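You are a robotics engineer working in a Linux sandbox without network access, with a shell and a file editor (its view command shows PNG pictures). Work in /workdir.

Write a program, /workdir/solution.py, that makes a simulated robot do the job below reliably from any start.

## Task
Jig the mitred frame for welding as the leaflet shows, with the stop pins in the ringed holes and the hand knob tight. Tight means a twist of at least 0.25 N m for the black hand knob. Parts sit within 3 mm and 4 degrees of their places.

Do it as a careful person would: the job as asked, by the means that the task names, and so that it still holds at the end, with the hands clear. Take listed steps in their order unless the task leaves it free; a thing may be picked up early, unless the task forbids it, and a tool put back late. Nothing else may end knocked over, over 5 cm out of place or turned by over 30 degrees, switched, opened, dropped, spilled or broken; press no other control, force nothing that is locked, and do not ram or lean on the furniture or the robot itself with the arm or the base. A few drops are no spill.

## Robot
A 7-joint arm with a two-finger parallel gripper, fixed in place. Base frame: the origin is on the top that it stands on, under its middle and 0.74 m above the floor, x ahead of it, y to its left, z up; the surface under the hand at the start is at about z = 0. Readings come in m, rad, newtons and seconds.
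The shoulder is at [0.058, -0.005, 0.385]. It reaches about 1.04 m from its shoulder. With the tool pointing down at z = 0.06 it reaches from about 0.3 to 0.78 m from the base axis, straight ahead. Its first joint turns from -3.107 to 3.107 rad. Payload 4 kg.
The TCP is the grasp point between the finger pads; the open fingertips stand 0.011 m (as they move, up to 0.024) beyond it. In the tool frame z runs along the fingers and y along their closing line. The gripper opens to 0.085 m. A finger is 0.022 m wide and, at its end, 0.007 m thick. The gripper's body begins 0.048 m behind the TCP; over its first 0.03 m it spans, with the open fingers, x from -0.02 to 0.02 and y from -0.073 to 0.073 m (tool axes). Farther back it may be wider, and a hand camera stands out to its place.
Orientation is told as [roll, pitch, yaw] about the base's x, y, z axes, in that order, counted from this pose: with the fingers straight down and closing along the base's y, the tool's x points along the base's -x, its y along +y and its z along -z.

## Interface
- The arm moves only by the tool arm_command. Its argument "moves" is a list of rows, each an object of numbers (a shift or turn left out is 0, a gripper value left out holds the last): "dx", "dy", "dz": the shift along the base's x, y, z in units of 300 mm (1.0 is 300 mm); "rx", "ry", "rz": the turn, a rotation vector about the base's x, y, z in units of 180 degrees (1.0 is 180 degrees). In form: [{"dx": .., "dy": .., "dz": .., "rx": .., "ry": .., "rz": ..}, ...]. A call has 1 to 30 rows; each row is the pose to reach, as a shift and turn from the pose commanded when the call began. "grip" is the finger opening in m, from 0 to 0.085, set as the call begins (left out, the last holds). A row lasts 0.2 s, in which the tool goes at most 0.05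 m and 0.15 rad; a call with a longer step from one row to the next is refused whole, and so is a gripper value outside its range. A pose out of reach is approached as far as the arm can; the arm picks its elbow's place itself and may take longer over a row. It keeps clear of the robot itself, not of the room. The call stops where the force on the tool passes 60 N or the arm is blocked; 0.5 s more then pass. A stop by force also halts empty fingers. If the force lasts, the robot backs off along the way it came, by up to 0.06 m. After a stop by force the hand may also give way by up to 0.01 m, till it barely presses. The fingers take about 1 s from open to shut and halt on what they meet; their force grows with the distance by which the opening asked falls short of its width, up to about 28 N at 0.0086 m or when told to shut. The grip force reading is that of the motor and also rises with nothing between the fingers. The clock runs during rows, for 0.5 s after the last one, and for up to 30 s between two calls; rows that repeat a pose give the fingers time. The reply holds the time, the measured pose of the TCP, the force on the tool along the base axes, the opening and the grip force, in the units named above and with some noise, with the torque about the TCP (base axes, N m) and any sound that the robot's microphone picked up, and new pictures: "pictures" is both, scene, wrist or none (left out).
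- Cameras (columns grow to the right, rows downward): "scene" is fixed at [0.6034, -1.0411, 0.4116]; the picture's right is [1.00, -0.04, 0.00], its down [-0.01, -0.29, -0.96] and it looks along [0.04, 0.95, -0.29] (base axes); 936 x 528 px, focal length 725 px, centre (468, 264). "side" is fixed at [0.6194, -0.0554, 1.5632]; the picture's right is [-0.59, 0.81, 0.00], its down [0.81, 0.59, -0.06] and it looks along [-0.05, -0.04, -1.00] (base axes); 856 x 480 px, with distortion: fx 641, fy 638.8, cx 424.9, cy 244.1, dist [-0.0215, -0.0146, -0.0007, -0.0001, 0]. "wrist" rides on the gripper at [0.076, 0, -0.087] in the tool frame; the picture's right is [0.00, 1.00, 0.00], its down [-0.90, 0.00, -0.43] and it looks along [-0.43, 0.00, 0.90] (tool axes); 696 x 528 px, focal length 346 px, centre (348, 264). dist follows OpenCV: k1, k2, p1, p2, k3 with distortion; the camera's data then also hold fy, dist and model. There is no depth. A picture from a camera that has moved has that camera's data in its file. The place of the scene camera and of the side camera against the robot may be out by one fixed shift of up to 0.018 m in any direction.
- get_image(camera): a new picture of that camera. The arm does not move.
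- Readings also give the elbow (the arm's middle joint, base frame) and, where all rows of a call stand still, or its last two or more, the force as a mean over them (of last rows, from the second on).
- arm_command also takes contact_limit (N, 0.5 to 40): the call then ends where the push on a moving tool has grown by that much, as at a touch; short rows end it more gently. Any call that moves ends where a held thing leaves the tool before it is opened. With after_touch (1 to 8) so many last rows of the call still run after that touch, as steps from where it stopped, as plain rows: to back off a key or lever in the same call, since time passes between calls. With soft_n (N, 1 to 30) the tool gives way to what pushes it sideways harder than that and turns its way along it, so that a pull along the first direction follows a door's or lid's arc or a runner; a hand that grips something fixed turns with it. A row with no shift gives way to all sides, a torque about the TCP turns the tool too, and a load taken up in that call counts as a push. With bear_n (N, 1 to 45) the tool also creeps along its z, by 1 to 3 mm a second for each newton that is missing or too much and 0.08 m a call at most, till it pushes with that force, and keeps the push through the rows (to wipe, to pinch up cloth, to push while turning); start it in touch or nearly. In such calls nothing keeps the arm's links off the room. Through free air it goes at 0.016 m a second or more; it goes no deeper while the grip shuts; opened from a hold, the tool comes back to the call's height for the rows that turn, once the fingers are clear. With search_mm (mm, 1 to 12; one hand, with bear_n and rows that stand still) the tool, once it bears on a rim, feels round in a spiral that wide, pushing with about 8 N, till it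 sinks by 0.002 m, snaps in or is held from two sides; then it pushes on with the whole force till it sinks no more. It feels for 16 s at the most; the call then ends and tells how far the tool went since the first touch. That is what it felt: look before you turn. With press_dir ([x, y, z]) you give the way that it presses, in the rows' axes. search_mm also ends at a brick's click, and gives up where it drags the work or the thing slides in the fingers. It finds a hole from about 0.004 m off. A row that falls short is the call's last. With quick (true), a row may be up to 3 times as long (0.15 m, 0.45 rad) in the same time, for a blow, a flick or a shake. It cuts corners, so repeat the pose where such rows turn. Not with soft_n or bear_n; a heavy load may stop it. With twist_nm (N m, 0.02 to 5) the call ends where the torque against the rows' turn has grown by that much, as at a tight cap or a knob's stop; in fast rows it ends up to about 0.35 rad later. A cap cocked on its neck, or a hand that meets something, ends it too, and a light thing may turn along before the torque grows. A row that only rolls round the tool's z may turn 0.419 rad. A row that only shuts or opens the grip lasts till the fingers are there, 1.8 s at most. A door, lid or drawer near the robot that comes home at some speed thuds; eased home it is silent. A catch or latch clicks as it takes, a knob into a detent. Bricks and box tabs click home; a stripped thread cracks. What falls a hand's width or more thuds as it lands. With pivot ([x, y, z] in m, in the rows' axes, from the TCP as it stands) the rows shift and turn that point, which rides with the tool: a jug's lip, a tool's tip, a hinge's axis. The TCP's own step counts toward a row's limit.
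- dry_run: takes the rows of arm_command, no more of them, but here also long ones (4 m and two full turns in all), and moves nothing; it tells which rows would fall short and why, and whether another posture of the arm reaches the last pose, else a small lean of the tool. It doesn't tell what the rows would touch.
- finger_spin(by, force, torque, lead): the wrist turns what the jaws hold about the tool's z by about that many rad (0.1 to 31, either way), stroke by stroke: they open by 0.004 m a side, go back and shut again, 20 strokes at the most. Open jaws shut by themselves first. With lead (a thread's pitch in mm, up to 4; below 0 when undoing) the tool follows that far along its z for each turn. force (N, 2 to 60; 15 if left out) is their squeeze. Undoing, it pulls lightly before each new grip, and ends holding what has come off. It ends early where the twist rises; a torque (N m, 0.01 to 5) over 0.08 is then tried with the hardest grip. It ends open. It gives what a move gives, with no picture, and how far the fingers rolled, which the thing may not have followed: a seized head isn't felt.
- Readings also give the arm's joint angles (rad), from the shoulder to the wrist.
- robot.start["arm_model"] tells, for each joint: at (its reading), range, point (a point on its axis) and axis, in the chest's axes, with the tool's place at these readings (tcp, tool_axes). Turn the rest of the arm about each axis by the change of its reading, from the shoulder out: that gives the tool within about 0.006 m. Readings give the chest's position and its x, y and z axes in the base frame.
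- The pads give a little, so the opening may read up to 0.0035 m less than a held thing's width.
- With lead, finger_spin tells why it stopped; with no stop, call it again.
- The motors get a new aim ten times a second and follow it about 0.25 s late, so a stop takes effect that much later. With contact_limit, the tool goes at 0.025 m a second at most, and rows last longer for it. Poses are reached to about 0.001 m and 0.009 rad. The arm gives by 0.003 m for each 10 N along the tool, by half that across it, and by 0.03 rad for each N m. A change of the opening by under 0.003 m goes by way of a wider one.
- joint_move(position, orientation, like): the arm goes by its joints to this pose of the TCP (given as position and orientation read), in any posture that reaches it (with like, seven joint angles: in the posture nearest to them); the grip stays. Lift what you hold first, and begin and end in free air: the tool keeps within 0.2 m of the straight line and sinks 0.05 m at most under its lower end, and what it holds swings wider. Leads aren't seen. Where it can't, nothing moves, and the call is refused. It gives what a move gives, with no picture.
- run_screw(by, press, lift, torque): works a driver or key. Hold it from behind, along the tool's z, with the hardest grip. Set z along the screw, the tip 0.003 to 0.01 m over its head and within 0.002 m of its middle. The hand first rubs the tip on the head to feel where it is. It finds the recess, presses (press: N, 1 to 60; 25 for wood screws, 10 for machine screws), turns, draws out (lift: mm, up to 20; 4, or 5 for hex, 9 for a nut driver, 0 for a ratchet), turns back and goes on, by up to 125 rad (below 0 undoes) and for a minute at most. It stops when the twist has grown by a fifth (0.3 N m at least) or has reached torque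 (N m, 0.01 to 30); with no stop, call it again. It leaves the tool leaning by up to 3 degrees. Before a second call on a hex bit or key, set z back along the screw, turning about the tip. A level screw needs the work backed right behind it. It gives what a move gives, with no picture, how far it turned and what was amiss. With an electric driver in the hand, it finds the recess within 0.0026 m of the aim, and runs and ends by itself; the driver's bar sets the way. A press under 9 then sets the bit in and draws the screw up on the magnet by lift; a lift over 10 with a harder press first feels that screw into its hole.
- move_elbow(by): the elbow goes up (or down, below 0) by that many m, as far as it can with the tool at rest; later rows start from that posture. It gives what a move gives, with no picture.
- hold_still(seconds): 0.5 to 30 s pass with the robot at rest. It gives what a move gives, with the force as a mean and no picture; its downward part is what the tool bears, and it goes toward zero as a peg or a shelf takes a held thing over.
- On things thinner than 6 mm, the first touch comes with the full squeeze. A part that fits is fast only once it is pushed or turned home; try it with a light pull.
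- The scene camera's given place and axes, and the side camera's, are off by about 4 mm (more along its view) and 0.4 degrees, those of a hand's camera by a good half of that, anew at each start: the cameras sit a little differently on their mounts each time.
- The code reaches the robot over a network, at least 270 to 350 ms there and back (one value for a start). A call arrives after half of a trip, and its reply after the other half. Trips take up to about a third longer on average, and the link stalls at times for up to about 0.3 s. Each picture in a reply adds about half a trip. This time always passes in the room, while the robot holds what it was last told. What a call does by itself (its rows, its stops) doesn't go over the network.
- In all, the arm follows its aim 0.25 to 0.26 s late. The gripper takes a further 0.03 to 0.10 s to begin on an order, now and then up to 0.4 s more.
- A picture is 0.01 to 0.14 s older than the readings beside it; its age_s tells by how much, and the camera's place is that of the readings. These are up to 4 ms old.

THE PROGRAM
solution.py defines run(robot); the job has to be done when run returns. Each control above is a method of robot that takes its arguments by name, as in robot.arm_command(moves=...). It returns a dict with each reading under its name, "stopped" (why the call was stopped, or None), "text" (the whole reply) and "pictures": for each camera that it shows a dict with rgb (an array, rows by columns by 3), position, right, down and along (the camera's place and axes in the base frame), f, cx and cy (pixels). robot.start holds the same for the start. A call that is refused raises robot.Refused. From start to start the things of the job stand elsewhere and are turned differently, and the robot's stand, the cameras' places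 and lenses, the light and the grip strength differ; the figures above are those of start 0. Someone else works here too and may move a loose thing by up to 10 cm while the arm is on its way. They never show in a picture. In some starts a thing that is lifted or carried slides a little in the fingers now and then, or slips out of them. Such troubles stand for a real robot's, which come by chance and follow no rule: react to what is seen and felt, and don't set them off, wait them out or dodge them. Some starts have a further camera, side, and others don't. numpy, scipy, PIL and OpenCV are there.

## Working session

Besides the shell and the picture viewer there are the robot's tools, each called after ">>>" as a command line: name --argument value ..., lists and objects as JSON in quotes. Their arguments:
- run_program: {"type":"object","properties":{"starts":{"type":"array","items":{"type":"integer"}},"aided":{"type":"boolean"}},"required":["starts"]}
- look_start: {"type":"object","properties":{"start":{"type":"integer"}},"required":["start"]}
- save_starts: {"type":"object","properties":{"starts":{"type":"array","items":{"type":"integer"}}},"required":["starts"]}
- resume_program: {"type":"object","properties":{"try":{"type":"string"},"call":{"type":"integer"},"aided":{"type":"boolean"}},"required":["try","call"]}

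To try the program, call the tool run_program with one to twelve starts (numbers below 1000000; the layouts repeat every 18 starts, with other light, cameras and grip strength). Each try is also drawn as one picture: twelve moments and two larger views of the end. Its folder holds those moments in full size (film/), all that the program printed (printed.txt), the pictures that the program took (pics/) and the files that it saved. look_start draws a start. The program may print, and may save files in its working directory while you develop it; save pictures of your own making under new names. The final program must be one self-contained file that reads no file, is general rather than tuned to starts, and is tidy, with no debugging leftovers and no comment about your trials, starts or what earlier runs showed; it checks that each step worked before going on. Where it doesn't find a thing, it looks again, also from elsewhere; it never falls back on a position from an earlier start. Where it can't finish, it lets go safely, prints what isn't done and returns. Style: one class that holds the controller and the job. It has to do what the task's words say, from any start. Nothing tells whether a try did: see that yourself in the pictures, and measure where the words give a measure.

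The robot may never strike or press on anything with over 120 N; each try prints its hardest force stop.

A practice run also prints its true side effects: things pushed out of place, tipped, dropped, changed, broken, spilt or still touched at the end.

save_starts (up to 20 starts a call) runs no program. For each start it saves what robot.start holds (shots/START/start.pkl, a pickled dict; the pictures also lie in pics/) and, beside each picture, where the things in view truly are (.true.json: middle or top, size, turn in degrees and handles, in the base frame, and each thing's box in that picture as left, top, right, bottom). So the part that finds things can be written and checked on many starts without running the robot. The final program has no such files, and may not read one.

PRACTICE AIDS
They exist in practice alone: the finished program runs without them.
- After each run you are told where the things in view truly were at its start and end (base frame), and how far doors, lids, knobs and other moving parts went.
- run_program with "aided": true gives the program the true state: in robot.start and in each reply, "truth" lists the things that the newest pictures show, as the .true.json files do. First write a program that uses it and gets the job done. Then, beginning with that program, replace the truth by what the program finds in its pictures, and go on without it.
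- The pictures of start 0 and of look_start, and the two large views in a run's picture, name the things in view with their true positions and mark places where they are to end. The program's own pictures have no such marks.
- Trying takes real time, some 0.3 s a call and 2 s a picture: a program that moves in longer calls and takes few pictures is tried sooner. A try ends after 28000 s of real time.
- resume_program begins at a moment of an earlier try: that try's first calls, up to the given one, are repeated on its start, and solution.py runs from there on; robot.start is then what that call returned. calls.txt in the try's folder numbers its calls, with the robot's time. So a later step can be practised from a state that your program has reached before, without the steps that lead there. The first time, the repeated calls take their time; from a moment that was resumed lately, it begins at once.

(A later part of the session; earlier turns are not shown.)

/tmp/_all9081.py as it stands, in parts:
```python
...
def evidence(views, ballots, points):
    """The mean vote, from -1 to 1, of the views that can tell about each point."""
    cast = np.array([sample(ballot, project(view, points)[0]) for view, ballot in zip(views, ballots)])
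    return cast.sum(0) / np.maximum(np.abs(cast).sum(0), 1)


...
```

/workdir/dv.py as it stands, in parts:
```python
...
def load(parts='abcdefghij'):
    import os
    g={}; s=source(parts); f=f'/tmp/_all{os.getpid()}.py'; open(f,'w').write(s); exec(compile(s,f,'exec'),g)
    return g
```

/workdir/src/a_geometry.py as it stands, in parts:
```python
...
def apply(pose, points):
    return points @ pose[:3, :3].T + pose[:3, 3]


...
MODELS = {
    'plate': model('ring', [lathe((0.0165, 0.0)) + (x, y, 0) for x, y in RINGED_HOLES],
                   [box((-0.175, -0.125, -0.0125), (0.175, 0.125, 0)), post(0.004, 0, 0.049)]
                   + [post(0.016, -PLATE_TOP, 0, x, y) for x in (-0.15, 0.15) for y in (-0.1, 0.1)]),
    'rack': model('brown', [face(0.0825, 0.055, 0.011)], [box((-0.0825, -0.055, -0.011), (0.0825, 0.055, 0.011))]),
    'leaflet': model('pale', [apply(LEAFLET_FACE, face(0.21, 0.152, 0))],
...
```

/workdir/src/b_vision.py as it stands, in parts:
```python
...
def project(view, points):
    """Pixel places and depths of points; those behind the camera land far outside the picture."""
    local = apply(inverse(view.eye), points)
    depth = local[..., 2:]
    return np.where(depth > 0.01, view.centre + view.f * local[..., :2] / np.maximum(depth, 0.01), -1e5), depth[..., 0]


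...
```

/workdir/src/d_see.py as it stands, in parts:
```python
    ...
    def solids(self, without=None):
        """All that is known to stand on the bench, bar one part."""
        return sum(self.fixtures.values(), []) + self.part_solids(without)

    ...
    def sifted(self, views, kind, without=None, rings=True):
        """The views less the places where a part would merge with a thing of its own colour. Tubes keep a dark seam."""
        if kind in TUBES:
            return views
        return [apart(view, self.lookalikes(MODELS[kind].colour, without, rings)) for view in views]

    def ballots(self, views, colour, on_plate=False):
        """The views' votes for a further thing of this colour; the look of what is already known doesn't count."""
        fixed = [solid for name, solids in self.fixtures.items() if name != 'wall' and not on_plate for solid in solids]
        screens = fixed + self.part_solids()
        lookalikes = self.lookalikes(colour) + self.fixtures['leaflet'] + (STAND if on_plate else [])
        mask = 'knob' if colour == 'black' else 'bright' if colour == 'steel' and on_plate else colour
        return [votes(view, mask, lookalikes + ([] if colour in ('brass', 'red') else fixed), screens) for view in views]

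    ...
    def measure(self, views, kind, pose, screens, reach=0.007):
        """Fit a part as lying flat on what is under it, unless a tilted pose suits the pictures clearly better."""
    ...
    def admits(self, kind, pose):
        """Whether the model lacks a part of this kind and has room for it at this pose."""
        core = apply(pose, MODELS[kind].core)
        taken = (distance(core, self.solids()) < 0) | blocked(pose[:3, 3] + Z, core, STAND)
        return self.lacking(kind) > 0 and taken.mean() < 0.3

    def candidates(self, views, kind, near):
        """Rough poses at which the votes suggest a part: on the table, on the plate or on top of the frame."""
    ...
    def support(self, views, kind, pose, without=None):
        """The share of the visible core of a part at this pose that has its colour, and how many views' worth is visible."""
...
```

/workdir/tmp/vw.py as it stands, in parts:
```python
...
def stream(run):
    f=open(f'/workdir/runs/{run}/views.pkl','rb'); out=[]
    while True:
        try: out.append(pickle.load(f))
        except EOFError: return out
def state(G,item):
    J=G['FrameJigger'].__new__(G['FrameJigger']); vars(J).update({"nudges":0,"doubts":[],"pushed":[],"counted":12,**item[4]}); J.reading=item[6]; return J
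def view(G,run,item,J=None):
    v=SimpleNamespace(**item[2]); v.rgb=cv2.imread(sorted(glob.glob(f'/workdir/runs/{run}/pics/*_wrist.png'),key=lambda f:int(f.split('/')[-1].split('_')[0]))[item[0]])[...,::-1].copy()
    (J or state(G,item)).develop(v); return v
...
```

View /workdir/runs/025_start101/film.png

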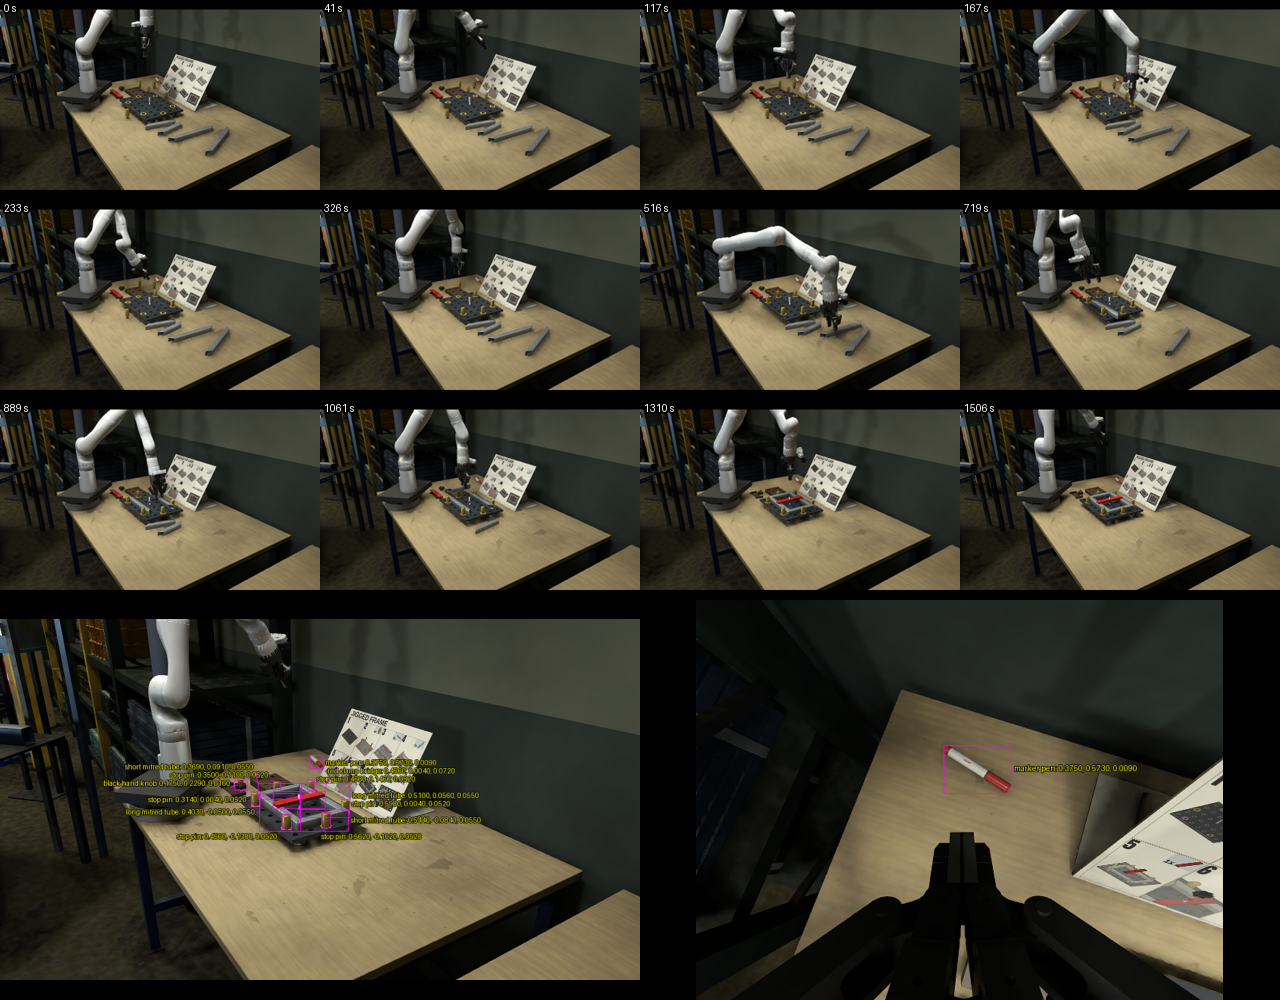

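```bash
cd /workdir/tmp; cat > t36.py <<'E'
from vw import *
G=dv.load(); globals().update(G)
r=sys.argv[1]; lo,hi=map(int,sys.argv[2].split('-')); kind=sys.argv[3]
S=stream(r); T=[t for it in S[lo-1:hi] for t in it[5] if kind in t['name']][-1]; print(T)
ims=[]
for n in range(lo,hi+1):
    J=state(G,S[n-1]); v=view(G,r,S[n-1],J); px,z=project(v,np.array([T['centre']]))[:2]
    x,y=px[0].astype(int)
    if 0<x<696 and 0<y<528:
        im=np.pad(v.rgb[...,::-1],((60,60),(60,60),(0,0)))[y:y+120,x:x+120]; m=np.pad(np.dstack([v.masks['black'],v.masks['knob'],v.masks['hub']]).astype(np.uint8)*255,((60,60),(60,60),(0,0)))[y:y+120,x:x+120]
        im=cv2.resize(np.vstack([(255*(im/255.)**0.7).astype(np.uint8),m]),None,fx=2,fy=2); cv2.putText(im,str(n),(5,20),0,0.7,(0,0,255),2); ims.append(im)
ims=ims[:6]
cv2.imwrite('o.png',np.hstack(ims))
E
python3 t36.py 025_start101 120-139 knob; cp o.png o1.png; python3 t36.py 025_start102 129-150 knob; python3 -c "
import cv2,numpy as np
a=cv2.imread('o1.png');b=cv2.imread('o.png');w=max(a.shape[1],b.shape[1])
cv2.imwrite('o.png',np.vstack([np.pad(x,((0,0),(0,w-x.shape[1]),(0,0))) for x in (a,b)]))"; cat ../src/b_vision.py
```

```text
{'name': 'black hand knob', 'centre': [0.175, 0.229, 0.016], 'size': [0.041, 0.043, 0.028], 'yaw': 30.0, 'tilt': 175, 'foot_top_z': [0.0, 0.032]}
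{'name': 'black hand knob', 'centre': [0.514, -0.132, 0.014], 'size': [0.041, 0.043, 0.028], 'yaw': -85.0, 'tilt': 180, 'foot_top_z': [0.0, 0.028]}

# ---------------------------------------------------------------- vision

def log_colours(rgb):
    """Log red/green, log blue/green and log green: the first two don't change with shade."""
    red, green, blue = np.moveaxis(np.log(cv2.GaussianBlur(rgb.astype(np.float32), (0, 0), 0.7) + 6), -1, 0)
    return red - green, blue - green, green


def table_tint(pictures):
    """The commonest tint among the well lit pixels, which is that of the table."""
    redness, blueness, light = np.concatenate([np.reshape(log_colours(rgb[::4, ::4]), (3, -1)) for rgb in pictures], 1)
    tints = np.c_[redness, blueness][light > np.log(70)]
    counts, reds, blues = np.histogram2d(*tints.T, bins=50, range=((-0.4, 0.6), (-0.8, 0.2)))
    i, j = np.unravel_index(np.argmax(cv2.blur(counts, (3, 3))), counts.shape)
    return np.median(tints[np.hypot(*(tints - (reds[i], blues[j])).T) < 0.08], 0)


def colour_maps(rgb, tint, plate):
    """For each colour of thing a mask of its pixels, and a map that falls off at its edges.

    Within the pixels of the plate, grey things are told by how they differ from it.
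    """
    redness, blueness, light = log_colours(rgb)
    lit, white, creamy = light > np.log(22), light > np.log(225), blueness < min(-0.08, tint[1] + 0.15)
    redness, blueness = redness - tint[0], blueness - tint[1]
    table = (np.hypot(redness, blueness) < 0.07) & (light > np.log(60))
    light = light - (np.median(light[table]) if table.sum() > 2000 else np.log(160))
    grey = (blueness > 0.12) & (redness < -0.045)
    glare = creamy & (rgb[..., 1] > np.where(light > 0.3, 228, 244))
    brass = ((blueness < -0.16) | glare) & (redness < 0.28) & lit
    hue = cv2.GaussianBlur(blueness - redness + 0.02 * light, (0, 0), 1.0)
    bare = plate * np.clip((hue - np.median(hue[plate & grey])) / 0.06 + 1.05, 0, 1) if (plate & grey).any() else 0.0
    shaded = plate & (light < np.percentile(light[plate], 35) + 0.45) if plate.any() else plate
    black, steel = (grey | (light < -1.3)) & (bare < 0.5), grey & (light > -0.7)
    hub = binary_fill_holes(brass | (light > 0.25) & ~grey & ~table)
    glossy = cv2.morphologyEx(np.uint8(black), cv2.MORPH_CLOSE, np.ones((7, 7))) > 0
    masks = {'table': table, 'brass': brass | (binary_fill_holes(brass) & white), 'steel': steel, 'bright': steel & ~shaded,
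             'black': glossy & ~brass, 'hub': hub, 'knob': black | hub, 'pale': grey & (light > -0.35),
             'red': (redness > 0.33) & (blueness > -0.3) & lit, 'ring': (blueness < 0.13) & (light > -0.7),
             'brown': (blueness > 0.055) & (np.abs(redness - 0.05) < 0.12) & (light > -1.5)}
    greyness = np.clip(blueness / 0.25, 0, 1)
    return masks, dict(masks, steel=np.float16(greyness + 1.5 * light), black=np.float16(np.where(plate, 3 - 2 * bare - 2 * brass, greyness - 1.8 * light)),
                       red=np.float16(masks['red'] * np.clip(2 + light, 0, 1.5)))


def project(view, points):
    """Pixel places and depths of points; those behind the camera land far outside the picture."""
    local = apply(inverse(view.eye), points)
    depth = local[..., 2:]
    return np.where(depth > 0.01, view.centre + view.f * local[..., :2] / np.maximum(depth, 0.01), -1e5), depth[..., 0]


def sample(image, pixels):
    """The nearest pixels' values, and 0 outside the picture."""
    u, v = np.moveaxis(np.rint(pixels).astype(int), -1, 0)
    inside = (u >= 0) & (u < image.shape[1]) & (v >= 0) & (v < image.shape[0])
    return image[np.where(inside, v, 0), np.where(inside, u, 0)] * inside


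def covered(view, solids, grow=2):
    """The pixels that the solids cover."""
    mask = np.zeros(view.rgb.shape[:2], np.uint8)
    for solid in solids:
        pixels, depth = project(view, skin([solid], max(solid[1].max() / 4, 0.008)))
        if (depth > 0.01).sum() > 2:
            cv2.fillConvexPoly(mask, cv2.convexHull(np.rint(pixels[depth > 0.01]).astype(np.int32)), 1)
    return cv2.dilate(mask, np.ones((2 * grow + 1, 2 * grow + 1), np.uint8)) > 0


def apart(view, solids):
    """The view with the pixels that show the solids left out."""
    return SimpleNamespace(**{**vars(view), 'clear': view.clear & ~covered(view, solids, 1)})


def votes(view, colour, lookalikes, screens):
    """+1 where a pixel has the colour, -1 where it hasn't, and 0 where it can't tell."""
    coloured = view.masks[colour]
    unsure = ~view.clear | covered(view, lookalikes) | (covered(view, screens) & ~coloured)
    return np.where(unsure, 0, np.where(coloured, 1, -1)).astype(np.int8)


def evidence(views, ballots, points):
    """The mean vote, from -1 to 1, of the views that can tell about each point."""
    cast = np.array([sample(ballot, project(view, points)[0]) for view, ballot in zip(views, ballots)])
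    return cast.sum(0) / np.maximum(np.abs(cast).sum(0), 1)


def ring_centres(view, height):
    """Where the yellow rings in a view lie, if they lie at that height."""
    contours, links = cv2.findContours(view.masks['brass'].astype(np.uint8), cv2.RETR_CCOMP, cv2.CHAIN_APPROX_NONE)
    centres = []
    for contour, link in zip(contours, links[0] if contours else ()):
        if link[2] >= 0:
            rays = np.c_[(contour[:, 0] - view.centre) / view.f, np.ones(len(contour))] @ view.eye[:3, :3].T
            rim = view.eye[:2, 3] + rays[:, :2] * (height - view.eye[2, 3]) / rays[:, 2:]
            if np.abs(np.hypot(*(rim - rim.mean(0)).T) - 0.0165).max() < 0.004:
                centres.append(rim.mean(0))
    return centres


def lattice(low, high, cell):
    """A grid of level places, indexed by x and then y."""
    return np.stack(np.meshgrid(*(np.arange(a, b, cell) for a, b in zip(low, high)), indexing='ij'), -1)


def inset(polygon, places):
    """How far inside a convex polygon the places lie."""
    outward = unit((np.roll(polygon, -1, 0) - polygon)[:, ::-1] * (1, -1))
    return np.min(np.sum(polygon * outward, 1) - places[..., :2] @ outward.T, -1)


def footprints(views, ballots, size, heights, area, near=None, cell=0.003):
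    """Yield level poses in the area, best first, at which a prism of that size and span of heights fits the votes."""
    low, high = area.min(0), area.max(0)
    if near is not None:
        low, high = np.clip(near - 0.17, low, high), np.clip(near + 0.17, low, high)
    grid = lattice(low - size[0] / 2, high + size[0] / 2, cell)
    found = np.min([evidence(views, ballots, np.insert(grid, 2, z, -1)) for z in heights], 0)
    half = np.array(size) / 2
    stride = max(1, int(half[1] / cell / 4) + 1)
    seeds = np.argwhere(cv2.blur(found, (2 * stride + 1,) * 2)[::stride, ::stride] > 0.3) * stride
    seeds = seeds[inset(area, grid[seeds[:, 0], seeds[:, 1]]) > 0.035]
    along, across = np.linspace(-1, 1, 4 + int(half[0] / half[1])), np.linspace(-1, 1, 4)
    inside = np.array(list(product(along, across))) * (half - min(0.35 * half[1], 0.007))
    around = np.array([(a, s) for a in along for s in (-1, 1)] + [(s, a) for a in 2 * list(across) for s in (-1, 1)])
    around = np.where(np.abs(around) == 1, around * (half + 0.008), around * half)
    yaws = np.linspace(0, np.pi, 1 if size[0] == size[1] else int(half[0] / 0.0025), endpoint=False)
    scores = np.zeros((len(seeds), len(yaws)))
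    for i, yaw in enumerate(yaws):
        axes = turn(Z * yaw)[:2, :2].T / cell
        scores[:, i] = (sample(found.T, seeds[:, None] + inside @ axes).mean(1)
                        - 0.7 * np.maximum(sample(found.T, seeds[:, None] + around @ axes), 0).mean(1))
    places = grid[seeds[:, 0], seeds[:, 1]]
    while scores.size and scores.max() > 0.35:
        seed, i = np.unravel_index(scores.argmax(), scores.shape)
        pose = shift(*places[seed]) @ turn(Z * yaws[i])
        scores[(np.abs((places - places[seed]) @ pose[:2, :2]) < half + 0.005).all(1)] = 0
        yield pose


def outline(view, hulls, pose, spacing=3.0):
    """Points along the outline of a thing in the picture, the outward pixel normals there, and the hulls they lie on."""
    shapes = []
    for hull in hulls:
        corners = apply(pose, hull)
        pixels, depth = project(view, corners)
        if depth.min() < 0.011:
            return np.zeros((0, 3)), np.zeros((0, 2)), np.zeros(0, int)
        order = cv2.convexHull(pixels.astype(np.float32), returnPoints=False)[:, 0]
        order = np.r_[order, order[0]]
        sides = np.diff(pixels[order], axis=0)
        shapes.append((corners[order], pixels[order][:-1], np.hypot(*sides.T), unit(sides[:, ::-1] * (1, -1))))
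    points, normals = [], []
    for shape in shapes:
        corners, _, lengths, outward = shape
        run = np.r_[0, np.cumsum(lengths)]
        at = np.arange(spacing / 2, run[-1], max(spacing, run[-1] / 400))
        side = np.searchsorted(run, at) - 1
        here = corners[side] + ((at - run[side]) / lengths[side])[:, None] * (corners[side + 1] - corners[side])
        free = np.ones(len(at), bool)
        for other in shapes:
            if other is not shape:
                free &= ((project(view, here)[0][:, None] - other[1]) * other[3]).sum(-1).max(1) > 1.5
        points.append(here[free])
        normals.append(outward[side][free])
    return np.vstack(points), np.vstack(normals), np.repeat(range(len(hulls)), list(map(len, points)))


def edges(view, hulls, colour, pose, reach, screens):
    """Seek the real edge across the expected outline, with one colour for all hulls or one for each.

    Gives the visible outline points, the direction in space in which each shows a shift, how far
    off the edge was found (nan where none was), the size of a pixel there, and the visible share.
    """
    points, normals, pieces = outline(view, hulls, pose)
    pixels, depth = project(view, points)
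    seen = sample(view.clear, pixels - 4 * normals) & sample(view.clear, pixels + 4 * normals)
    seen[seen] = ~blocked(view.eye[:3, 3], points[seen], screens)
    points, normals, pixels, grain = points[seen], normals[seen], pixels[seen], depth[seen] / view.f
    if not seen.any():
        return points, points, grain, grain, 0.0

    def profile(image, offsets):
        places = pixels[:, None] + offsets[..., None] * normals[:, None]
        return map_coordinates(image, (places[..., 1], places[..., 0]), np.float32, order=1, mode='nearest')

    span = max(2.5, reach / np.median(grain))
    offsets = np.arange(-span - 2.5, span + 2.75, 0.5)
    colours = np.broadcast_to(colour, len(hulls))[pieces[seen], None]
    level = sum(profile(view.maps[name].astype(np.float32), offsets[None]) * (colours == name) for name in np.unique(colours))
    drop = (level[:, :-10] + level[:, 2:-8] - level[:, 8:-2] - level[:, 10:]) / 2
    best = np.argmax(drop * (1 - 0.35 * np.abs(offsets[5:-5]) / span), 1)
    found = drop[np.arange(len(best)), best] > 0.5
    offset = offsets[5:-5][best]
    near = np.arange(-2.5, 2.6, 0.5)
    for _ in range(2):
        rgb = np.stack([profile(view.rgb[..., c], offset[:, None] + near) for c in range(3)], -1)
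        change = unit(rgb[:, -3:].sum(1) - rgb[:, :3].sum(1))
        slope = np.maximum(np.sum(np.diff(rgb, axis=1) * change[:, None], -1), 1e-3) ** 2
        offset = offset + slope @ (near[1:] - 0.25) / slope.sum(1)
    lean = np.sum(normals * (pixels - view.centre), 1) / view.f
    directions = np.c_[normals, -lean] @ view.eye[:3, :3].T
    return points, directions, np.where(found, offset * grain, np.nan), grain, seen.mean()


def robust_step(rows, misses, grain, reach, spread, so_far):
    """The least squares step for edge misses, blind to outliers and held by a prior of that spread."""
    found = np.isfinite(misses)
    rows, misses, noise = rows[found], misses[found], 1.5 * grain[found]
    width, step = np.maximum(reach / 3, 0.7 * grain[found]), np.zeros(len(spread))
    for _ in range(4):
        weighted = rows.T / (noise ** 2 * (1 + ((misses - rows @ step) / width) ** 2) ** 2)
        step = np.linalg.solve(weighted @ rows + np.diag(spread ** -2.0), weighted @ misses - so_far / spread ** 2)
    return step


def fit(views, hulls, colour, pose, spread, reach=0.006, screens=(), axes=np.eye(3)):
    """Fit a thing's outline to the pictures; spread is the prior on its shift and turn along the axes.

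    Gives the pose, the share of the visible outline that lies on edges, and how many views' worth was visible.
    """
    total, spread = np.zeros(6), np.array(spread, float)
    for within in np.geomspace(reach, 0.0015, 5):
        found = [edges(view, hulls, colour, pose, within, screens) for view in views]
        points, directions, misses, grain = (np.concatenate([one[i] for one in found]) for i in range(4))
        rows = np.c_[directions @ axes, np.cross(points - pose[:3, 3], directions) @ axes]
        step = robust_step(rows, misses, grain, within, spread, total)
        total += step
        pose = moved(pose, np.r_[axes @ step[:3], axes @ step[3:]])
    on_edge = 1 / (1 + ((np.nan_to_num(misses, nan=1.0) - rows @ step) / np.maximum(1.5 * grain, 0.0012)) ** 4)
    return pose, on_edge.sum() / max(len(on_edge), 1), sum(one[4] for one in found)



def end_share(views, hulls, pose, screens):
    """The share of a tube's two ends that lies on edges; an end out of sight counts half."""
    found = [edges(view, hulls, 'steel', pose, 0.003, screens) for view in views]
    points, directions, misses = (np.concatenate([one[i] for one in found]) for i in range(3))
    x, y, _ = apply(inverse(pose), points).T
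    sharp = np.abs(misses) < 0.0015 * np.abs(directions @ pose[:3, 0])
    ends = [sharp[(x * end > 0) & (np.abs(y) < 0.008)] for end in (1, -1)]
    return np.mean([end.mean() if len(end) > 3 else 0.5 for end in ends])


def by_mitres(views, kind, pose, screens):
    """A tube's pose moved onto its mitred ends, which show sharply even as the thin seams of the closed frame.

    An end that is open to the camera shows the edge of the tube's floor as well.
    """
    offsets, ys, drops = np.linspace(-0.008, 0.008, 65), np.linspace(-0.007, 0.007, 8)[:, None], np.zeros((2, 61))
    half = MODELS[kind].hulls[0][:, 0].max() - 0.0113
    for (row, end), view, z in product(enumerate((1, -1)), views, (0.0123, -0.0123)):
        points = apply(pose, np.stack(np.broadcast_arrays(end * (half + ys + offsets), ys, z), -1))
        pixels = project(view, points)[0]
        facing = apply(inverse(pose), view.eye[:3, 3]) @ (end, -1, 0) > half
        if z > 0 or facing and distance(apply(pose, end * half * X), screens) > 0.011:
            seen = sample(view.clear, pixels).all(1) & ~blocked(view.eye[:3, 3], points[:, 24], screens)
            light = np.log(20 + map_coordinates(view.rgb[..., 1], (pixels[..., 1], pixels[..., 0]), np.float32, order=1))
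            drops[row] += np.sum((light[:, :-4] - light[:, 4:])[seen], 0) / len(ys)
    drops = np.maximum(drops - 0.03, 0)
    drops /= drops.max(1, keepdims=True) + 0.2
    front, back = np.meshgrid(offsets[2:-2], offsets[2:-2], indexing='ij')
    x, y = (front - back) / 2, -(front + back) / 2
    best = np.argmax(drops[0][:, None] + drops[1] - (x / 0.015) ** 2 - (y / 0.004) ** 2)
    return pose @ shift(x.flat[best], y.flat[best])
```

View /workdir/tmp/o.png

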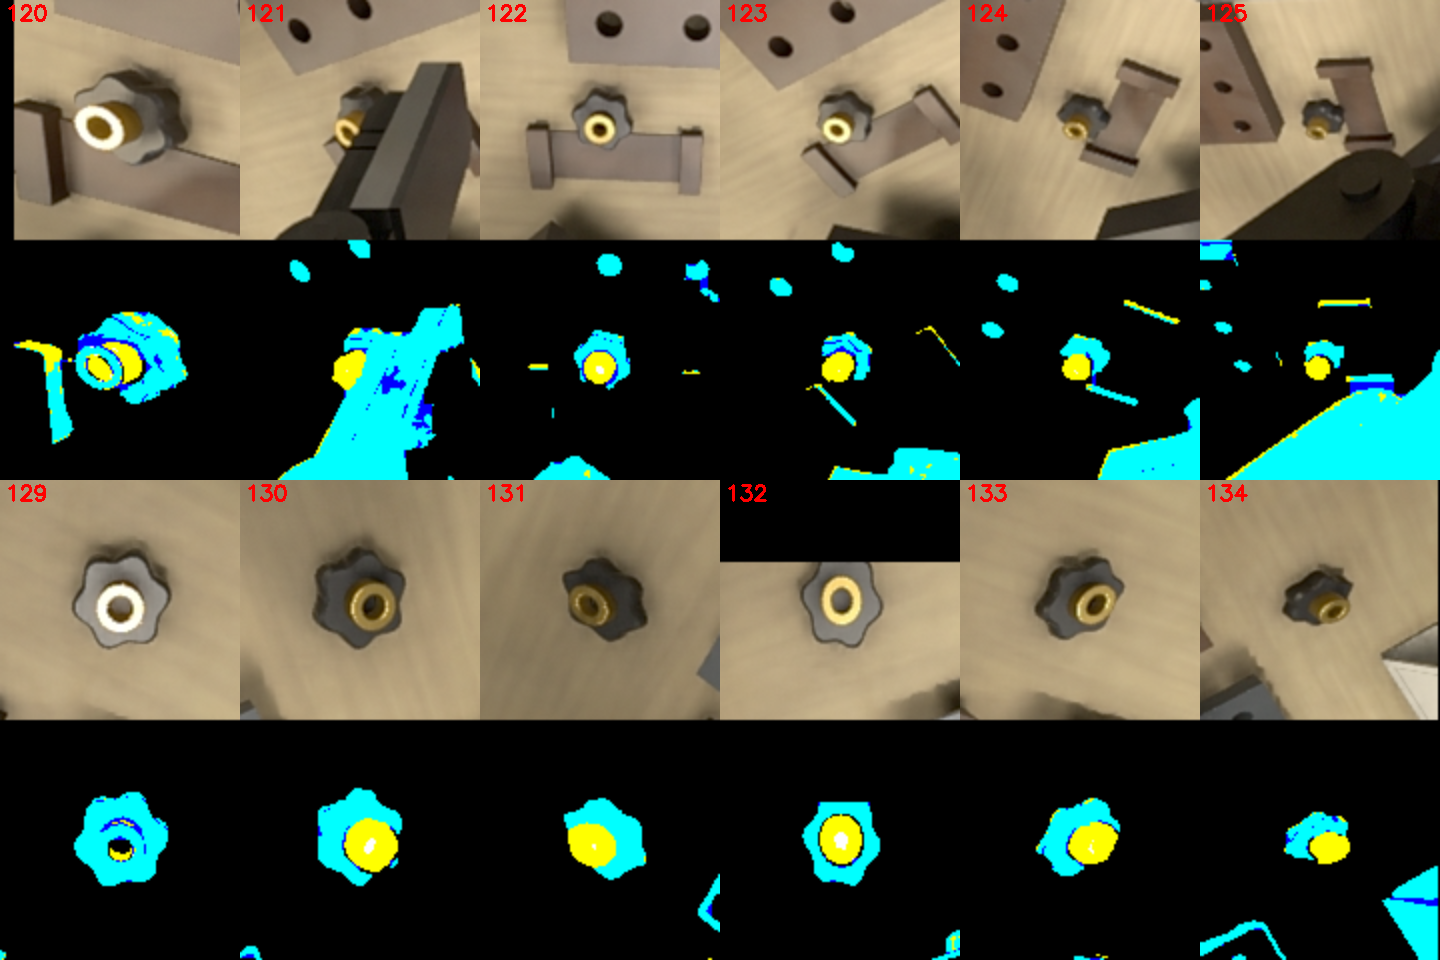

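```bash
cd /workdir/tmp; cat > t37.py <<'E'
from vw import *
G=dv.load(); globals().update(G); np.set_printoptions(suppress=True,precision=3,linewidth=200)
kind=sys.argv[1]
for a in sys.argv[2:]:
  r,ns=a.split(':'); lo,hi=map(int,ns.split('-')); S=stream(r)
  T=[t for it in S[lo-1:hi] for t in it[5] if kind in t['name']][-1]; print(a,T)
  J=state(G,S[hi-1]); J.parts=[p for p in J.parts if p.kind!=kind or p.slot is not None]; views=[view(G,r,it,J) for it in S[lo-1:hi]]
  near=np.array(T['centre'][:2]) if hi-lo<3 else None
  shape,screens=MODELS[kind],J.solids(); ballots,sifted=J.ballots(views,shape.colour),J.sifted(views,kind)
  beyond = shape.core.mean(0) + np.outer((-1, 1), X * np.ptp(shape.core[:, 0]) * 0.85)
  out=[]
  for start in J.candidates(views,kind,near):
    pose,share,seen=J.measure(sifted,kind,start,screens)
    overrun = np.maximum(evidence(views, ballots, apply(pose, beyond)), 0).mean() * (kind != 'pin')
    sup=J.support(views,kind,pose)
    out.append((share*min(seen,1)*sup[0]-0.6*overrun,f'start {(start[:3,3]-T["centre"])*1000} zz {start[2,2]:.2f} -> {(pose[:3,3]-T["centre"])*1000} zz {pose[2,2]:.2f} share {share:.2f} seen {seen:.1f} sup {np.array(sup)} over {overrun:.2f} admits {J.admits(kind,pose)} sup2 {np.array(J.support(J.sifted(views, kind, rings=False), kind, pose))}'))
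  for m,s in sorted(out,reverse=True)[:6]: print(f'  {m:.2f}',s)
E
python3 t37.py knob 025_start101:122-129 025_start101:130-139 025_start102:129-130 025_start102:131-138 025_start102:139-148 025_start102:149-150; cat ../src/a_geometry.py | sed -n 215,416p
```

```text
025_start101:122-129 {'name': 'black hand knob', 'centre': [0.175, 0.229, 0.016], 'size': [0.041, 0.043, 0.028], 'yaw': 30.0, 'tilt': 175, 'foot_top_z': [0.0, 0.032]}
  0.51 start [ -76.001 -113.994   -2.266] zz 1.00 -> [ -79.889 -110.277   -2.266] zz 1.00 share 0.54 seen 1.0 sup [0.948 0.951] over 0.00 admits False sup2 [0.948 0.951]
  0.49 start [ -76.001 -113.994   -2.266] zz 1.00 -> [ -77.808 -110.746   -2.266] zz 1.00 share 0.53 seen 1.0 sup [0.935 0.822] over 0.00 admits False sup2 [0.935 0.822]
  0.45 start [ -76.001 -113.994   -2.266] zz 1.00 -> [ -79.511 -110.63    -2.266] zz 1.00 share 0.47 seen 1.1 sup [0.955 0.949] over 0.00 admits False sup2 [0.955 0.949]
  0.45 start [ -81.001 -113.994    3.234] zz 0.00 -> [ -86.936 -109.994    3.234] zz -0.00 share 0.56 seen 0.8 sup [0.97  1.131] over 0.00 admits False sup2 [0.97  1.131]
  0.41 start [ -80.331 -111.494   -0.266] zz 0.57 -> [ -85.947 -112.086   -0.266] zz 0.57 share 0.55 seen 0.8 sup [0.943 0.323] over 0.00 admits False sup2 [0.943 0.323]
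  0.40 start [-76.001 -83.994  -2.266] zz 1.00 -> [-74.952 -85.065  -2.266] zz 1.00 share 0.46 seen 2.3 sup [0.87  2.819] over 0.00 admits False sup2 [0.87  2.819]
025_start101:130-139 {'name': 'black hand knob', 'centre': [0.175, 0.229, 0.016], 'size': [0.041, 0.043, 0.028], 'yaw': 30.0, 'tilt': 175, 'foot_top_z': [0.0, 0.032]}
  0.54 start [ -80.331 -104.494   -0.266] zz 0.57 -> [-86.552 -98.87   -0.266] zz 0.57 share 0.57 seen 1.2 sup [0.953 1.359] over 0.00 admits False sup2 [0.953 1.359]
  0.43 start [ -76.001 -101.994   -2.266] zz 1.00 -> [-79.733 -98.326  -2.266] zz 1.00 share 0.50 seen 1.1 sup [0.871 1.542] over 0.00 admits False sup2 [0.871 1.542]
  0.39 start [-78.501 -97.664  -0.266] zz 0.57 -> [-82.571 -83.817  -0.266] zz 0.57 share 0.47 seen 1.4 sup [0.82  1.838] over 0.00 admits False sup2 [0.82  1.838]
  0.34 start [ -76.001 -101.994   -2.266] zz 1.00 -> [-79.376 -98.854  -2.266] zz 1.00 share 0.39 seen 1.2 sup [0.875 1.341] over 0.00 admits False sup2 [0.875 1.341]
  0.32 start [ -76.001 -101.994   -2.266] zz 1.00 -> [-75.713 -88.275  -2.266] zz 1.00 share 0.43 seen 1.7 sup [0.759 2.071] over 0.00 admits False sup2 [0.759 2.071]
  0.26 start [ -81.001 -101.994    3.234] zz 0.00 -> [-82.467 -94.581   3.349] zz -0.01 share 0.45 seen 0.7 sup [0.86  1.832] over 0.00 admits False sup2 [0.86  1.832]
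025_start102:129-130 {'name': 'black hand knob', 'centre': [0.514, -0.132, 0.014], 'size': [0.041, 0.043, 0.028], 'yaw': -85.0, 'tilt': 180, 'foot_top_z': [0.0, 0.028]}
  0.49 start [-3.     3.     0.751] zz -1.00 -> [ 0.155 -0.111  0.751] zz -1.00 share 0.92 seen 2.0 sup [0.536 0.633] over 0.00 admits True sup2 [0.536 0.633]
  0.49 start [-3.     3.     0.751] zz -1.00 -> [-0.06  -0.132  0.751] zz -1.00 share 0.91 seen 2.0 sup [0.536 0.634] over 0.00 admits True sup2 [0.536 0.634]
  0.47 start [-3.     3.     0.751] zz -1.00 -> [ 0.269 -0.151  0.751] zz -1.00 share 0.88 seen 2.0 sup [0.536 0.617] over 0.00 admits True sup2 [0.536 0.617]
  0.28 start [3.    3.    0.751] zz 1.00 -> [2.53  0.806 0.751] zz 1.00 share 0.52 seen 2.0 sup [0.543 2.   ] over 0.00 admits True sup2 [0.543 2.   ]
  0.28 start [3.    3.    0.751] zz 1.00 -> [2.529 0.805 0.751] zz 1.00 share 0.52 seen 2.0 sup [0.543 2.   ] over 0.00 admits True sup2 [0.543 2.   ]
  0.24 start [-1.33   0.5    2.751] zz 0.57 -> [-1.168 -1.369  2.751] zz 0.57 share 0.44 seen 2.0 sup [0.544 2.   ] over 0.00 admits True sup2 [0.544 2.   ]
025_start102:131-138 {'name': 'black hand knob', 'centre': [0.514, -0.132, 0.014], 'size': [0.041, 0.043, 0.028], 'yaw': -85.0, 'tilt': 180, 'foot_top_z': [0.0, 0.028]}
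  0.50 start [-405.33   232.508    2.751] zz 0.57 -> [-403.068  228.258    2.751] zz 0.57 share 0.69 seen 0.8 sup [0.919 0.545] over 0.00 admits False sup2 [0.919 0.545]
  0.41 start [-401.     235.008    0.751] zz 1.00 -> [-393.218  229.776    0.751] zz 1.00 share 0.60 seen 0.8 sup [0.883 1.113] over 0.00 admits False sup2 [0.883 1.113]
  0.39 start [-406.     235.008    2.751] zz 0.57 -> [-403.446  236.868    2.751] zz 0.57 share 0.53 seen 1.0 sup [0.757 0.676] over 0.00 admits False sup2 [0.757 0.676]
  0.33 start [-403.5    239.338    2.751] zz 0.57 -> [-400.681  234.471    2.751] zz 0.57 share 0.57 seen 0.7 sup [0.853 0.772] over 0.00 admits False sup2 [0.853 0.772]
  0.32 start [-413.     235.008    0.751] zz -1.00 -> [-407.152  238.727    0.751] zz -1.00 share 0.73 seen 0.6 sup [0.691 0.157] over 0.00 admits False sup2 [0.691 0.157]
  0.28 start [-405.33   237.508    2.751] zz 0.57 -> [-403.47   240.878    2.751] zz 0.57 share 0.47 seen 0.8 sup [0.73 0.66] over 0.00 admits False sup2 [0.73 0.66]
025_start102:139-148 {'name': 'black hand knob', 'centre': [0.514, -0.132, 0.014], 'size': [0.041, 0.043, 0.028], 'yaw': -85.0, 'tilt': 180, 'foot_top_z': [0.0, 0.028]}
  0.89 start [1.    1.006 0.751] zz -1.00 -> [ 0.739 -0.432  0.751] zz -1.00 share 0.94 seen 4.7 sup [0.951 1.868] over 0.00 admits True sup2 [0.951 1.868]
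  0.89 start [1.    1.006 0.751] zz -1.00 -> [ 0.683 -0.533  0.751] zz -1.00 share 0.93 seen 4.8 sup [0.949 1.991] over 0.00 admits True sup2 [0.949 1.991]
  0.88 start [1.    1.006 0.751] zz -1.00 -> [ 0.751 -0.411  0.751] zz -1.00 share 0.93 seen 4.7 sup [0.948 1.875] over 0.00 admits True sup2 [0.948 1.875]
  0.46 start [-405.33   232.508    2.751] zz 0.57 -> [-403.407  229.659    2.751] zz 0.57 share 0.59 seen 0.9 sup [0.891 0.35 ] over 0.00 admits False sup2 [0.891 0.35 ]
  0.33 start [-401.     235.008    0.751] zz 1.00 -> [-395.192  234.804    0.751] zz 1.00 share 0.52 seen 0.7 sup [0.846 0.633] over 0.00 admits False sup2 [0.846 0.633]
  0.32 start [-406.     235.008    2.751] zz 0.57 -> [-402.927  236.494    2.751] zz 0.57 share 0.70 seen 0.7 sup [0.703 0.471] over 0.00 admits False sup2 [0.703 0.471]
025_start102:149-150 {'name': 'black hand knob', 'centre': [0.514, -0.132, 0.014], 'size': [0.041, 0.043, 0.028], 'yaw': -85.0, 'tilt': 180, 'foot_top_z': [0.0, 0.028]}
  0.97 start [ 3.    -3.     0.751] zz -1.00 -> [-0.147 -0.411  3.986] zz -1.00 share 0.98 seen 2.0 sup [0.998 0.623] over 0.00 admits True sup2 [0.998 0.623]
  0.97 start [ 3.    -3.     0.751] zz -1.00 -> [-0.08  -0.422  3.993] zz -1.00 share 0.98 seen 2.0 sup [0.998 0.617] over 0.00 admits True sup2 [0.998 0.617]
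  0.82 start [ 3.    -3.     0.751] zz -1.00 -> [-0.129  0.365  0.751] zz -1.00 share 0.83 seen 2.0 sup [0.995 0.652] over 0.00 admits True sup2 [0.995 0.652]
  0.28 start [-62.    -93.      2.751] zz 0.57 -> [-67.267 -92.996   4.177] zz 0.05 share 0.47 seen 1.1 sup [0.59  1.918] over 0.00 admits True sup2 [0.59  1.918]
  0.21 start [3.    2.    2.751] zz 0.57 -> [-0.895  0.302  2.751] zz 0.57 share 0.44 seen 2.0 sup [0.483 2.   ] over 0.00 admits True sup2 [0.483 2.   ]
  0.20 start [-1.33  -0.5    2.751] zz 0.57 -> [-1.244  1.377  2.751] zz 0.57 share 0.46 seen 2.0 sup [0.44 2.  ] over 0.00 admits True sup2 [0.44 2.  ]
    return np.c_[points, np.clip(-0.1 * points[:, 2], 0, 0.009)]


def polar(tools):
    """Tool poses as the arm feels them: the wrist's azimuth and radius about the shoulder, the TCP's
    height, the sines of the tool's lean outward and sideways, and its roll from camera outward."""
    along, facing = tools[..., :3, 2], tools[..., :3, 0]
    wrist = tools[..., :3, 3] - WRIST_TO_TCP * along - SHOULDER
    facing = facing + (along - Z) * facing[..., 2:] / (1.000001 - along[..., 2:])
    wrist, lean, facing = (v[..., 0] + 1j * v[..., 1] for v in (wrist, along, facing))
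    lean = np.where(along[..., 2] < 0, lean * np.abs(wrist) / wrist, 1)
    return np.stack([np.angle(wrist), np.abs(wrist), tools[..., 2, 3], lean.real, lean.imag, np.angle(facing / wrist)], -1)


def from_polar(azimuth, radius, height, out, side, roll):
    lean = tilt_between(-Z, np.array([out, side, -np.sqrt(1 - out ** 2 - side ** 2)]))
    return (shift(*SHOULDER[:2]) @ turn(Z * azimuth) @ shift(radius + WRIST_TO_TCP * out, WRIST_TO_TCP * side, height)
            @ turn(lean) @ turn(Z * roll) @ OUTWARD)


def strain(tools):
    """How awkward tool poses are for the arm with its elbow up; infinite where it can't take them."""
    _, radius, height, out, side, roll = np.moveaxis(polar(tools), -1, 0)
    lean = np.minimum(np.hypot(out, side), 1)
    down = np.sqrt(1 - lean ** 2)
    rise = height + WRIST_TO_TCP * down - SHOULDER[2]
    reach = np.hypot(radius, rise)
    slope = np.arctan2(rise, radius) - np.arccos(
        np.clip((FOREARM ** 2 + reach ** 2 - UPPER_ARM ** 2) / (2 * FOREARM * reach), -1, 1))
    straight = out * np.cos(slope) - down * np.sin(slope)
    spare = np.minimum(np.minimum(0.727 - reach, reach - 0.252), radius - 0.2)
    able = (spare > 0) & (np.abs(roll) < 2.85) & (lean < 0.8) & (straight > -0.3)
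    return np.where(able, lean + 0.015 * roll ** 4 + 0.5 * np.exp(-np.abs(spare) / 0.012), np.inf)


def effort(start, end):
    """The length of a move; a turn of 3 rad takes as long as a shift of 1 m."""
    step = difference(start, end)
    return max(np.linalg.norm(step[:3]), np.linalg.norm(step[3:]) / 3)


def leg(start, end, stride, eased=False):
    """The poses, at most a stride apart, that lead from one polar place to another."""
    rough = [from_polar(*place) for place in np.linspace(start, end, 7)]
    length = 6 * max(map(effort, rough, rough[1:]))
    shares = np.linspace(0, 1, 2 + int(length * (1.5 if eased else 1) / stride))[1:]
    return [from_polar(*(start + (end - start) * (t * t * (3 - 2 * t) if eased else t))) for t in shares]


PLATE_TOP = 0.042
FLOORS = (0.0, PLATE_TOP, PLATE_TOP + 0.025)
RINGED_HOLES = np.array([(-0.1, 0.1), (0.1, 0.1), (0.15, 0.0), (-0.15, 0.0), (-0.1, -0.1), (0.1, -0.1)])
LEAFLET_FACE = shift(0, -0.021, 0.1325) @ turn(X * np.radians(60))


def model(colour, hulls, solids, count=1, floors=FLOORS[:2]):
    """A kind of thing: its colour, the convex pieces of its outline, its solids and the heights it may stand at."""
    core = np.linspace(hulls[0].mean(0), hulls[0], 10)[1:-1].reshape(-1, 3)
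    return SimpleNamespace(colour=colour, hulls=hulls, solids=solids, skin=skin(solids, 0.006), core=core,
                           count=count, floors=floors)


MODELS = {
    'plate': model('ring', [lathe((0.0165, 0.0)) + (x, y, 0) for x, y in RINGED_HOLES],
                   [box((-0.175, -0.125, -0.0125), (0.175, 0.125, 0)), post(0.004, 0, 0.049)]
                   + [post(0.016, -PLATE_TOP, 0, x, y) for x in (-0.15, 0.15) for y in (-0.1, 0.1)]),
    'rack': model('brown', [face(0.0825, 0.055, 0.011)], [box((-0.0825, -0.055, -0.011), (0.0825, 0.055, 0.011))]),
    'leaflet': model('pale', [apply(LEAFLET_FACE, face(0.21, 0.152, 0))],
                     placed(LEAFLET_FACE, [box((-0.212, -0.155, -0.12), (0.212, 0.155, 0.002))])),
    'pin': model('brass', [lathe((0.0125, -0.01), (0.0125, 0.024), (0.009, 0.03)),
                           lathe((0.0058, -0.03), (0.0077, -0.0283), (0.0077, -0.01))],
                 [post(0.0125, -0.01, 0.03), post(0.0078, -0.03, -0.01)], 6, (0.0, 0.004, 0.022, PLATE_TOP)),
    'long': model('steel', [mitred(0.273)], [box((-0.124, -0.0125, -0.0125), (0.124, 0.0125, 0.0125)),
                                            box((-0.135, 0.004, -0.0125), (0.135, 0.0125, 0.0125))], 2, FLOORS),
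    'short': model('steel', [mitred(0.173)], [box((-0.074, -0.0125, -0.0125), (0.074, 0.0125, 0.0125)),
                                             box((-0.085, 0.004, -0.0125), (0.085, 0.0125, 0.0125))], 2, FLOORS),
    'bridge': model('red', [face(0.084, 0.015, 0.005)], [box((-0.084, -0.015, -0.005), (0.084, 0.015, 0.005))],
                    floors=(0.012, *FLOORS)),
    'knob': model('black', [lobes(0), lobes(60)], [post(0.0215, 0, 0.014), post(0.01, -0.014, 0)]),
}
HUB = lathe((0.01, -0.014), (0.01, 0))
ON_EDGE = {up: model('red', [face(0.084, 0.005, 0.015 if up else -0.015)[:, [0, 2, 1]]], MODELS['bridge'].solids)
           for up in (True, False)}
CRADLE = [box((-0.058, -0.019, -0.017), (0.058, 0.019, -0.011))] + [
    box((x - 0.009, -0.024, -0.017), (x + 0.009, 0.024, -0.005)) for x in (-0.05, 0.05)]

# The ways in which a thing rests: its footprint, two heights that it fills, and its possible poses there.
EITHER_WAY = [shift(z=0.0125), shift(z=0.0125) @ turn(Z * np.pi)]
RESTS = {
    'rack': [((0.165, 0.11), (0.022,), [shift(z=0.011)])],
    'pin': [((0.025, 0.025), (0.03, 0.05), [shift(z=0.03)]),
            ((0.025, 0.025), (0.008, 0.03), [shift(z=0.01), shift(z=0.03) @ turn(X * np.pi)]),
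            ((0.055, 0.022), (0.009, 0.016), [pose @ turn(Y * np.pi / 2) for pose in EITHER_WAY])],
    'long': [((0.25, 0.025), (0.0245,), EITHER_WAY)],
    'short': [((0.15, 0.025), (0.0245,), EITHER_WAY)],
    'bridge': [((0.168, 0.03), (0.0215,), [shift(z=0.017)]), ((0.168, 0.03), (0.0095,), [shift(z=0.005)]),
               ((0.168, 0.01), (0.0295,), [shift(z=0.015) @ turn(X * np.pi / 2)])],
    'knob': [((0.038, 0.038), (0.024,), [shift(z=0.014) @ spin for spin in spins(18)[:3]]
              + [spin @ shift(-0.005, 0, height) @ turn(Y * np.radians(tilt)) @ spins(12)[1]
                 for spin in spins(12) for tilt, height in ((55, 0.016), (90, 0.0195))]),
             ((0.038, 0.038), (0.011,), [shift(z=0.014) @ turn(X * np.pi) @ spin for spin in spins(18)[:3]])],
}
PARTS = ('pin', 'long', 'short', 'bridge', 'knob')
TUBES = ('long', 'short')
SEEN_IN_HAND = ('pin', 'bridge')
LEVEL = (0.02, 0.02, 1e-5, 1e-4, 1e-4, 0.2)
FREE = (0.02, 0.02, 0.004, 0.15, 0.15, 0.2)
PITCHED = (0.02, 0.02, 0.004, 0.002, 0.15, 0.2)
IN_HAND = (0.003, 0.0002, 0.002, 0.002, 0.08, 0.002)


def tumbled(kind, pose):
    """Whether this is the knob tipped onto its rim or lying on its head."""
    return kind == 'knob' and pose[2, 2] < 0.8


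def levelled(kind, pose):
    """The pose turned to the nearest way of resting on a level top."""
    up = pose[2, :3]
    if kind == 'pin' and abs(up[2]) < 0.7:
        return frame(turn(Z * heading(pose[:3, 2]))[:3, :3] @ turn(Y * np.pi / 2)[:3, :3], pose[:3, 3])
    axis = 1 if kind == 'bridge' and abs(up[1]) > abs(up[2]) else 2
    return moved(pose, np.r_[0, 0, 0, tilt_between(pose[:3, axis] * np.sign(up[axis]), Z)])


def shape_at(kind, pose):
    """The model of a part at this pose: a bridge that stands on its edge shows its narrow face."""
    return ON_EDGE[pose[2, 1] > 0] if kind == 'bridge' and abs(pose[2, 1]) > 0.7 else MODELS[kind]



def grips(width, points, pitches, depths, rolls={0: 0}, bases=(np.eye(4),)):
    """Ways to hold a part: (tool pose in the part's frame, width held, the open fingers' gap to it, how poor it is).

    The choices come as {value: cost}; depth is how far the held point lies beyond the TCP.
    """
    return [(shift(*point) @ base @ turn(X * np.radians(roll)) @ turn(Y * np.radians(pitch)) @ OUTWARD @ shift(z=-depth),
             width, gap, points[point] + pitches[pitch] + depths[depth] + rolls[roll] + GAPS[gap])
            for point, base, pitch, depth, roll, gap in product(points, bases, pitches, depths, rolls, GAPS)]


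def both_ways(costs):
    return {sign * value: cost for value, cost in costs.items() for sign in (1, -1)}


def along(axis, costs):
    return {tuple(axis * place): cost for place, cost in costs.items()}


def handling(ways, turns, rests, slots, slot_turns, way_in, leeway=(0.003, 0.003, 0.003), play=0.003):
    """How a kind of part is gripped and fitted.

    turns are those that leave it looking the same, and rests the ways to set it down. way_in lists the
    (outward, up) offsets from its slot by which it is brought in; from the last of them it goes straight
    down. leeway is how far it may sit from its slot, and play how far the opening may be from the width held.
    """
    tools, widths, gaps, costs = map(np.array, zip(*ways))
    return SimpleNamespace(tools=tools, widths=widths, openings=np.round(widths + 2 * gaps, 3), costs=costs,
                           turns=np.array(turns), rests=rests, slots=slots, slot_turns=slot_turns, way_in=way_in,
                           leeway=np.array(leeway), play=play)


GAPS = {0.009: 0, 0.006: 0.15, 0.0035: 0.6}
PITCHES = both_ways({0: 0, 7: 0.02, 14: 0.04, 21: 0.06, 28: 0.1, 35: 0.2})
ROLLS = both_ways({0: 0, 6: 0.35, 12: 0.8})
STEEP = both_ways({45: 0.3, 60: 0.3, 75: 0.25, 90: 0.2, 105: 0.25, 120: 0.3, 135: 0.3})
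SIDEWAYS = [turn(X * np.pi / 2), turn(-X * np.pi / 2)]
HANDLING = {
    'pin': handling(
        grips(0.025, along(Z, {0.012: 0, 0.021: 0.25, 0.002: 0.4, -0.005: 0.7}), {**PITCHES, **STEEP},
              {0.01: 0, 0.017: 0.2, 0.021: 0.4})
        + grips(0.0155, along(Z, {-0.023: 1.2}), STEEP, {0.017: 0, 0.021: 0.2})
        + grips(0.06, along(X, both_ways({0: 1.0, 0.007: 1.4})), both_ways({0: 0, 20: 0.1}), {0.013: 0, 0.016: 0.2}, ROLLS,
                SIDEWAYS),
        spins(24), [shift(z=0.03), shift(z=0.0125) @ turn(Y * np.pi / 2)],
        [shift(x, y, 0.01) for x, y in RINGED_HOLES], spins(16), [(0, 0.04), (0, 0.023)]),
    'long': handling(
        grips(0.025, along(X, both_ways({0: 0, 0.012: 0.15, 0.024: 0.4})), PITCHES, {0.0165: 0, 0.02: 0.2}, bases=spins(2)),
        spins(1), [shift(z=0.0125)], [spin @ shift(0, 0.075, 0.0125) for spin in spins(2)], spins(1),
        [(-0.003, 0.054), (-0.002, 0.005), (0, 0.003)], (0.0011, 0.0012, 0.003)),
    'short': handling(
        grips(0.025, along(X, both_ways({0.03: 0, 0.038: 0.3, 0.015: 0.5, 0: 0.5})), PITCHES, {0.0165: 0, 0.02: 0.2}, bases=spins(2)),
        spins(1), [shift(z=0.0125)], [spin @ shift(0, 0.1247, 0.0125) for spin in spins(4)[1::2]], spins(1),
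        [(0, 0.054), (0, 0.044)], (0.0014, 0.0014, 0.003)),
    'bridge': handling(
        grips(0.03, along(X, both_ways({0: 0.1, 0.012: 0, 0.024: 0.05, 0.032: 0.3})), PITCHES,
              {0.0175: 0, 0.02: 0.2, 0.0225: 0.6}, ROLLS)
        + grips(0.01, along(X, both_ways({0: 0.1, 0.015: 0.1, 0.03: 0.3})), PITCHES, {0.025: 0, 0.029: 0.3}, bases=SIDEWAYS),
        spins(2), [shift(z=0.005), shift(z=0.0152) @ turn(X * np.radians(55))], [spins(4)[1] @ shift(z=0.03)], spins(2), [(0, 0.04), (0, 0.027)]),
    'knob': handling(
        grips(0.041, along(Z, {0.007: 0}), PITCHES, {0.014: 0, 0.019: 0.2, 0.0215: 0.7}, ROLLS)
        + grips(0.041, along(Z, {0.007: 0.3, 0.003: 0.4}), STEEP, {0.014: 0, 0.018: 0.2, 0.0215: 0.4}),
        spins(24), [shift(z=0.014), shift(z=0.0205) @ turn(Y * np.pi / 2)],
        [spins(4)[1] @ shift(z=0.058)], spins(2), [(0, 0.022), (0, 0.008)], play=0.006),
}
KNOB_HOME = 0.049
STAND_OFF = 0.055
RELEASE = 0.012
SET_DOWN = [(0, 0.03), (0, 0.006)]
STANCES = np.array([frame(from_polar(0, 0, 0, *stance)[:3, :3]) for stance in
                    product(np.linspace(-0.6, 0.75, 19), np.linspace(-0.4, 0.4, 5), np.radians(range(-150, 151, 15)))])
TRIES, STEPS = 7, 80
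```

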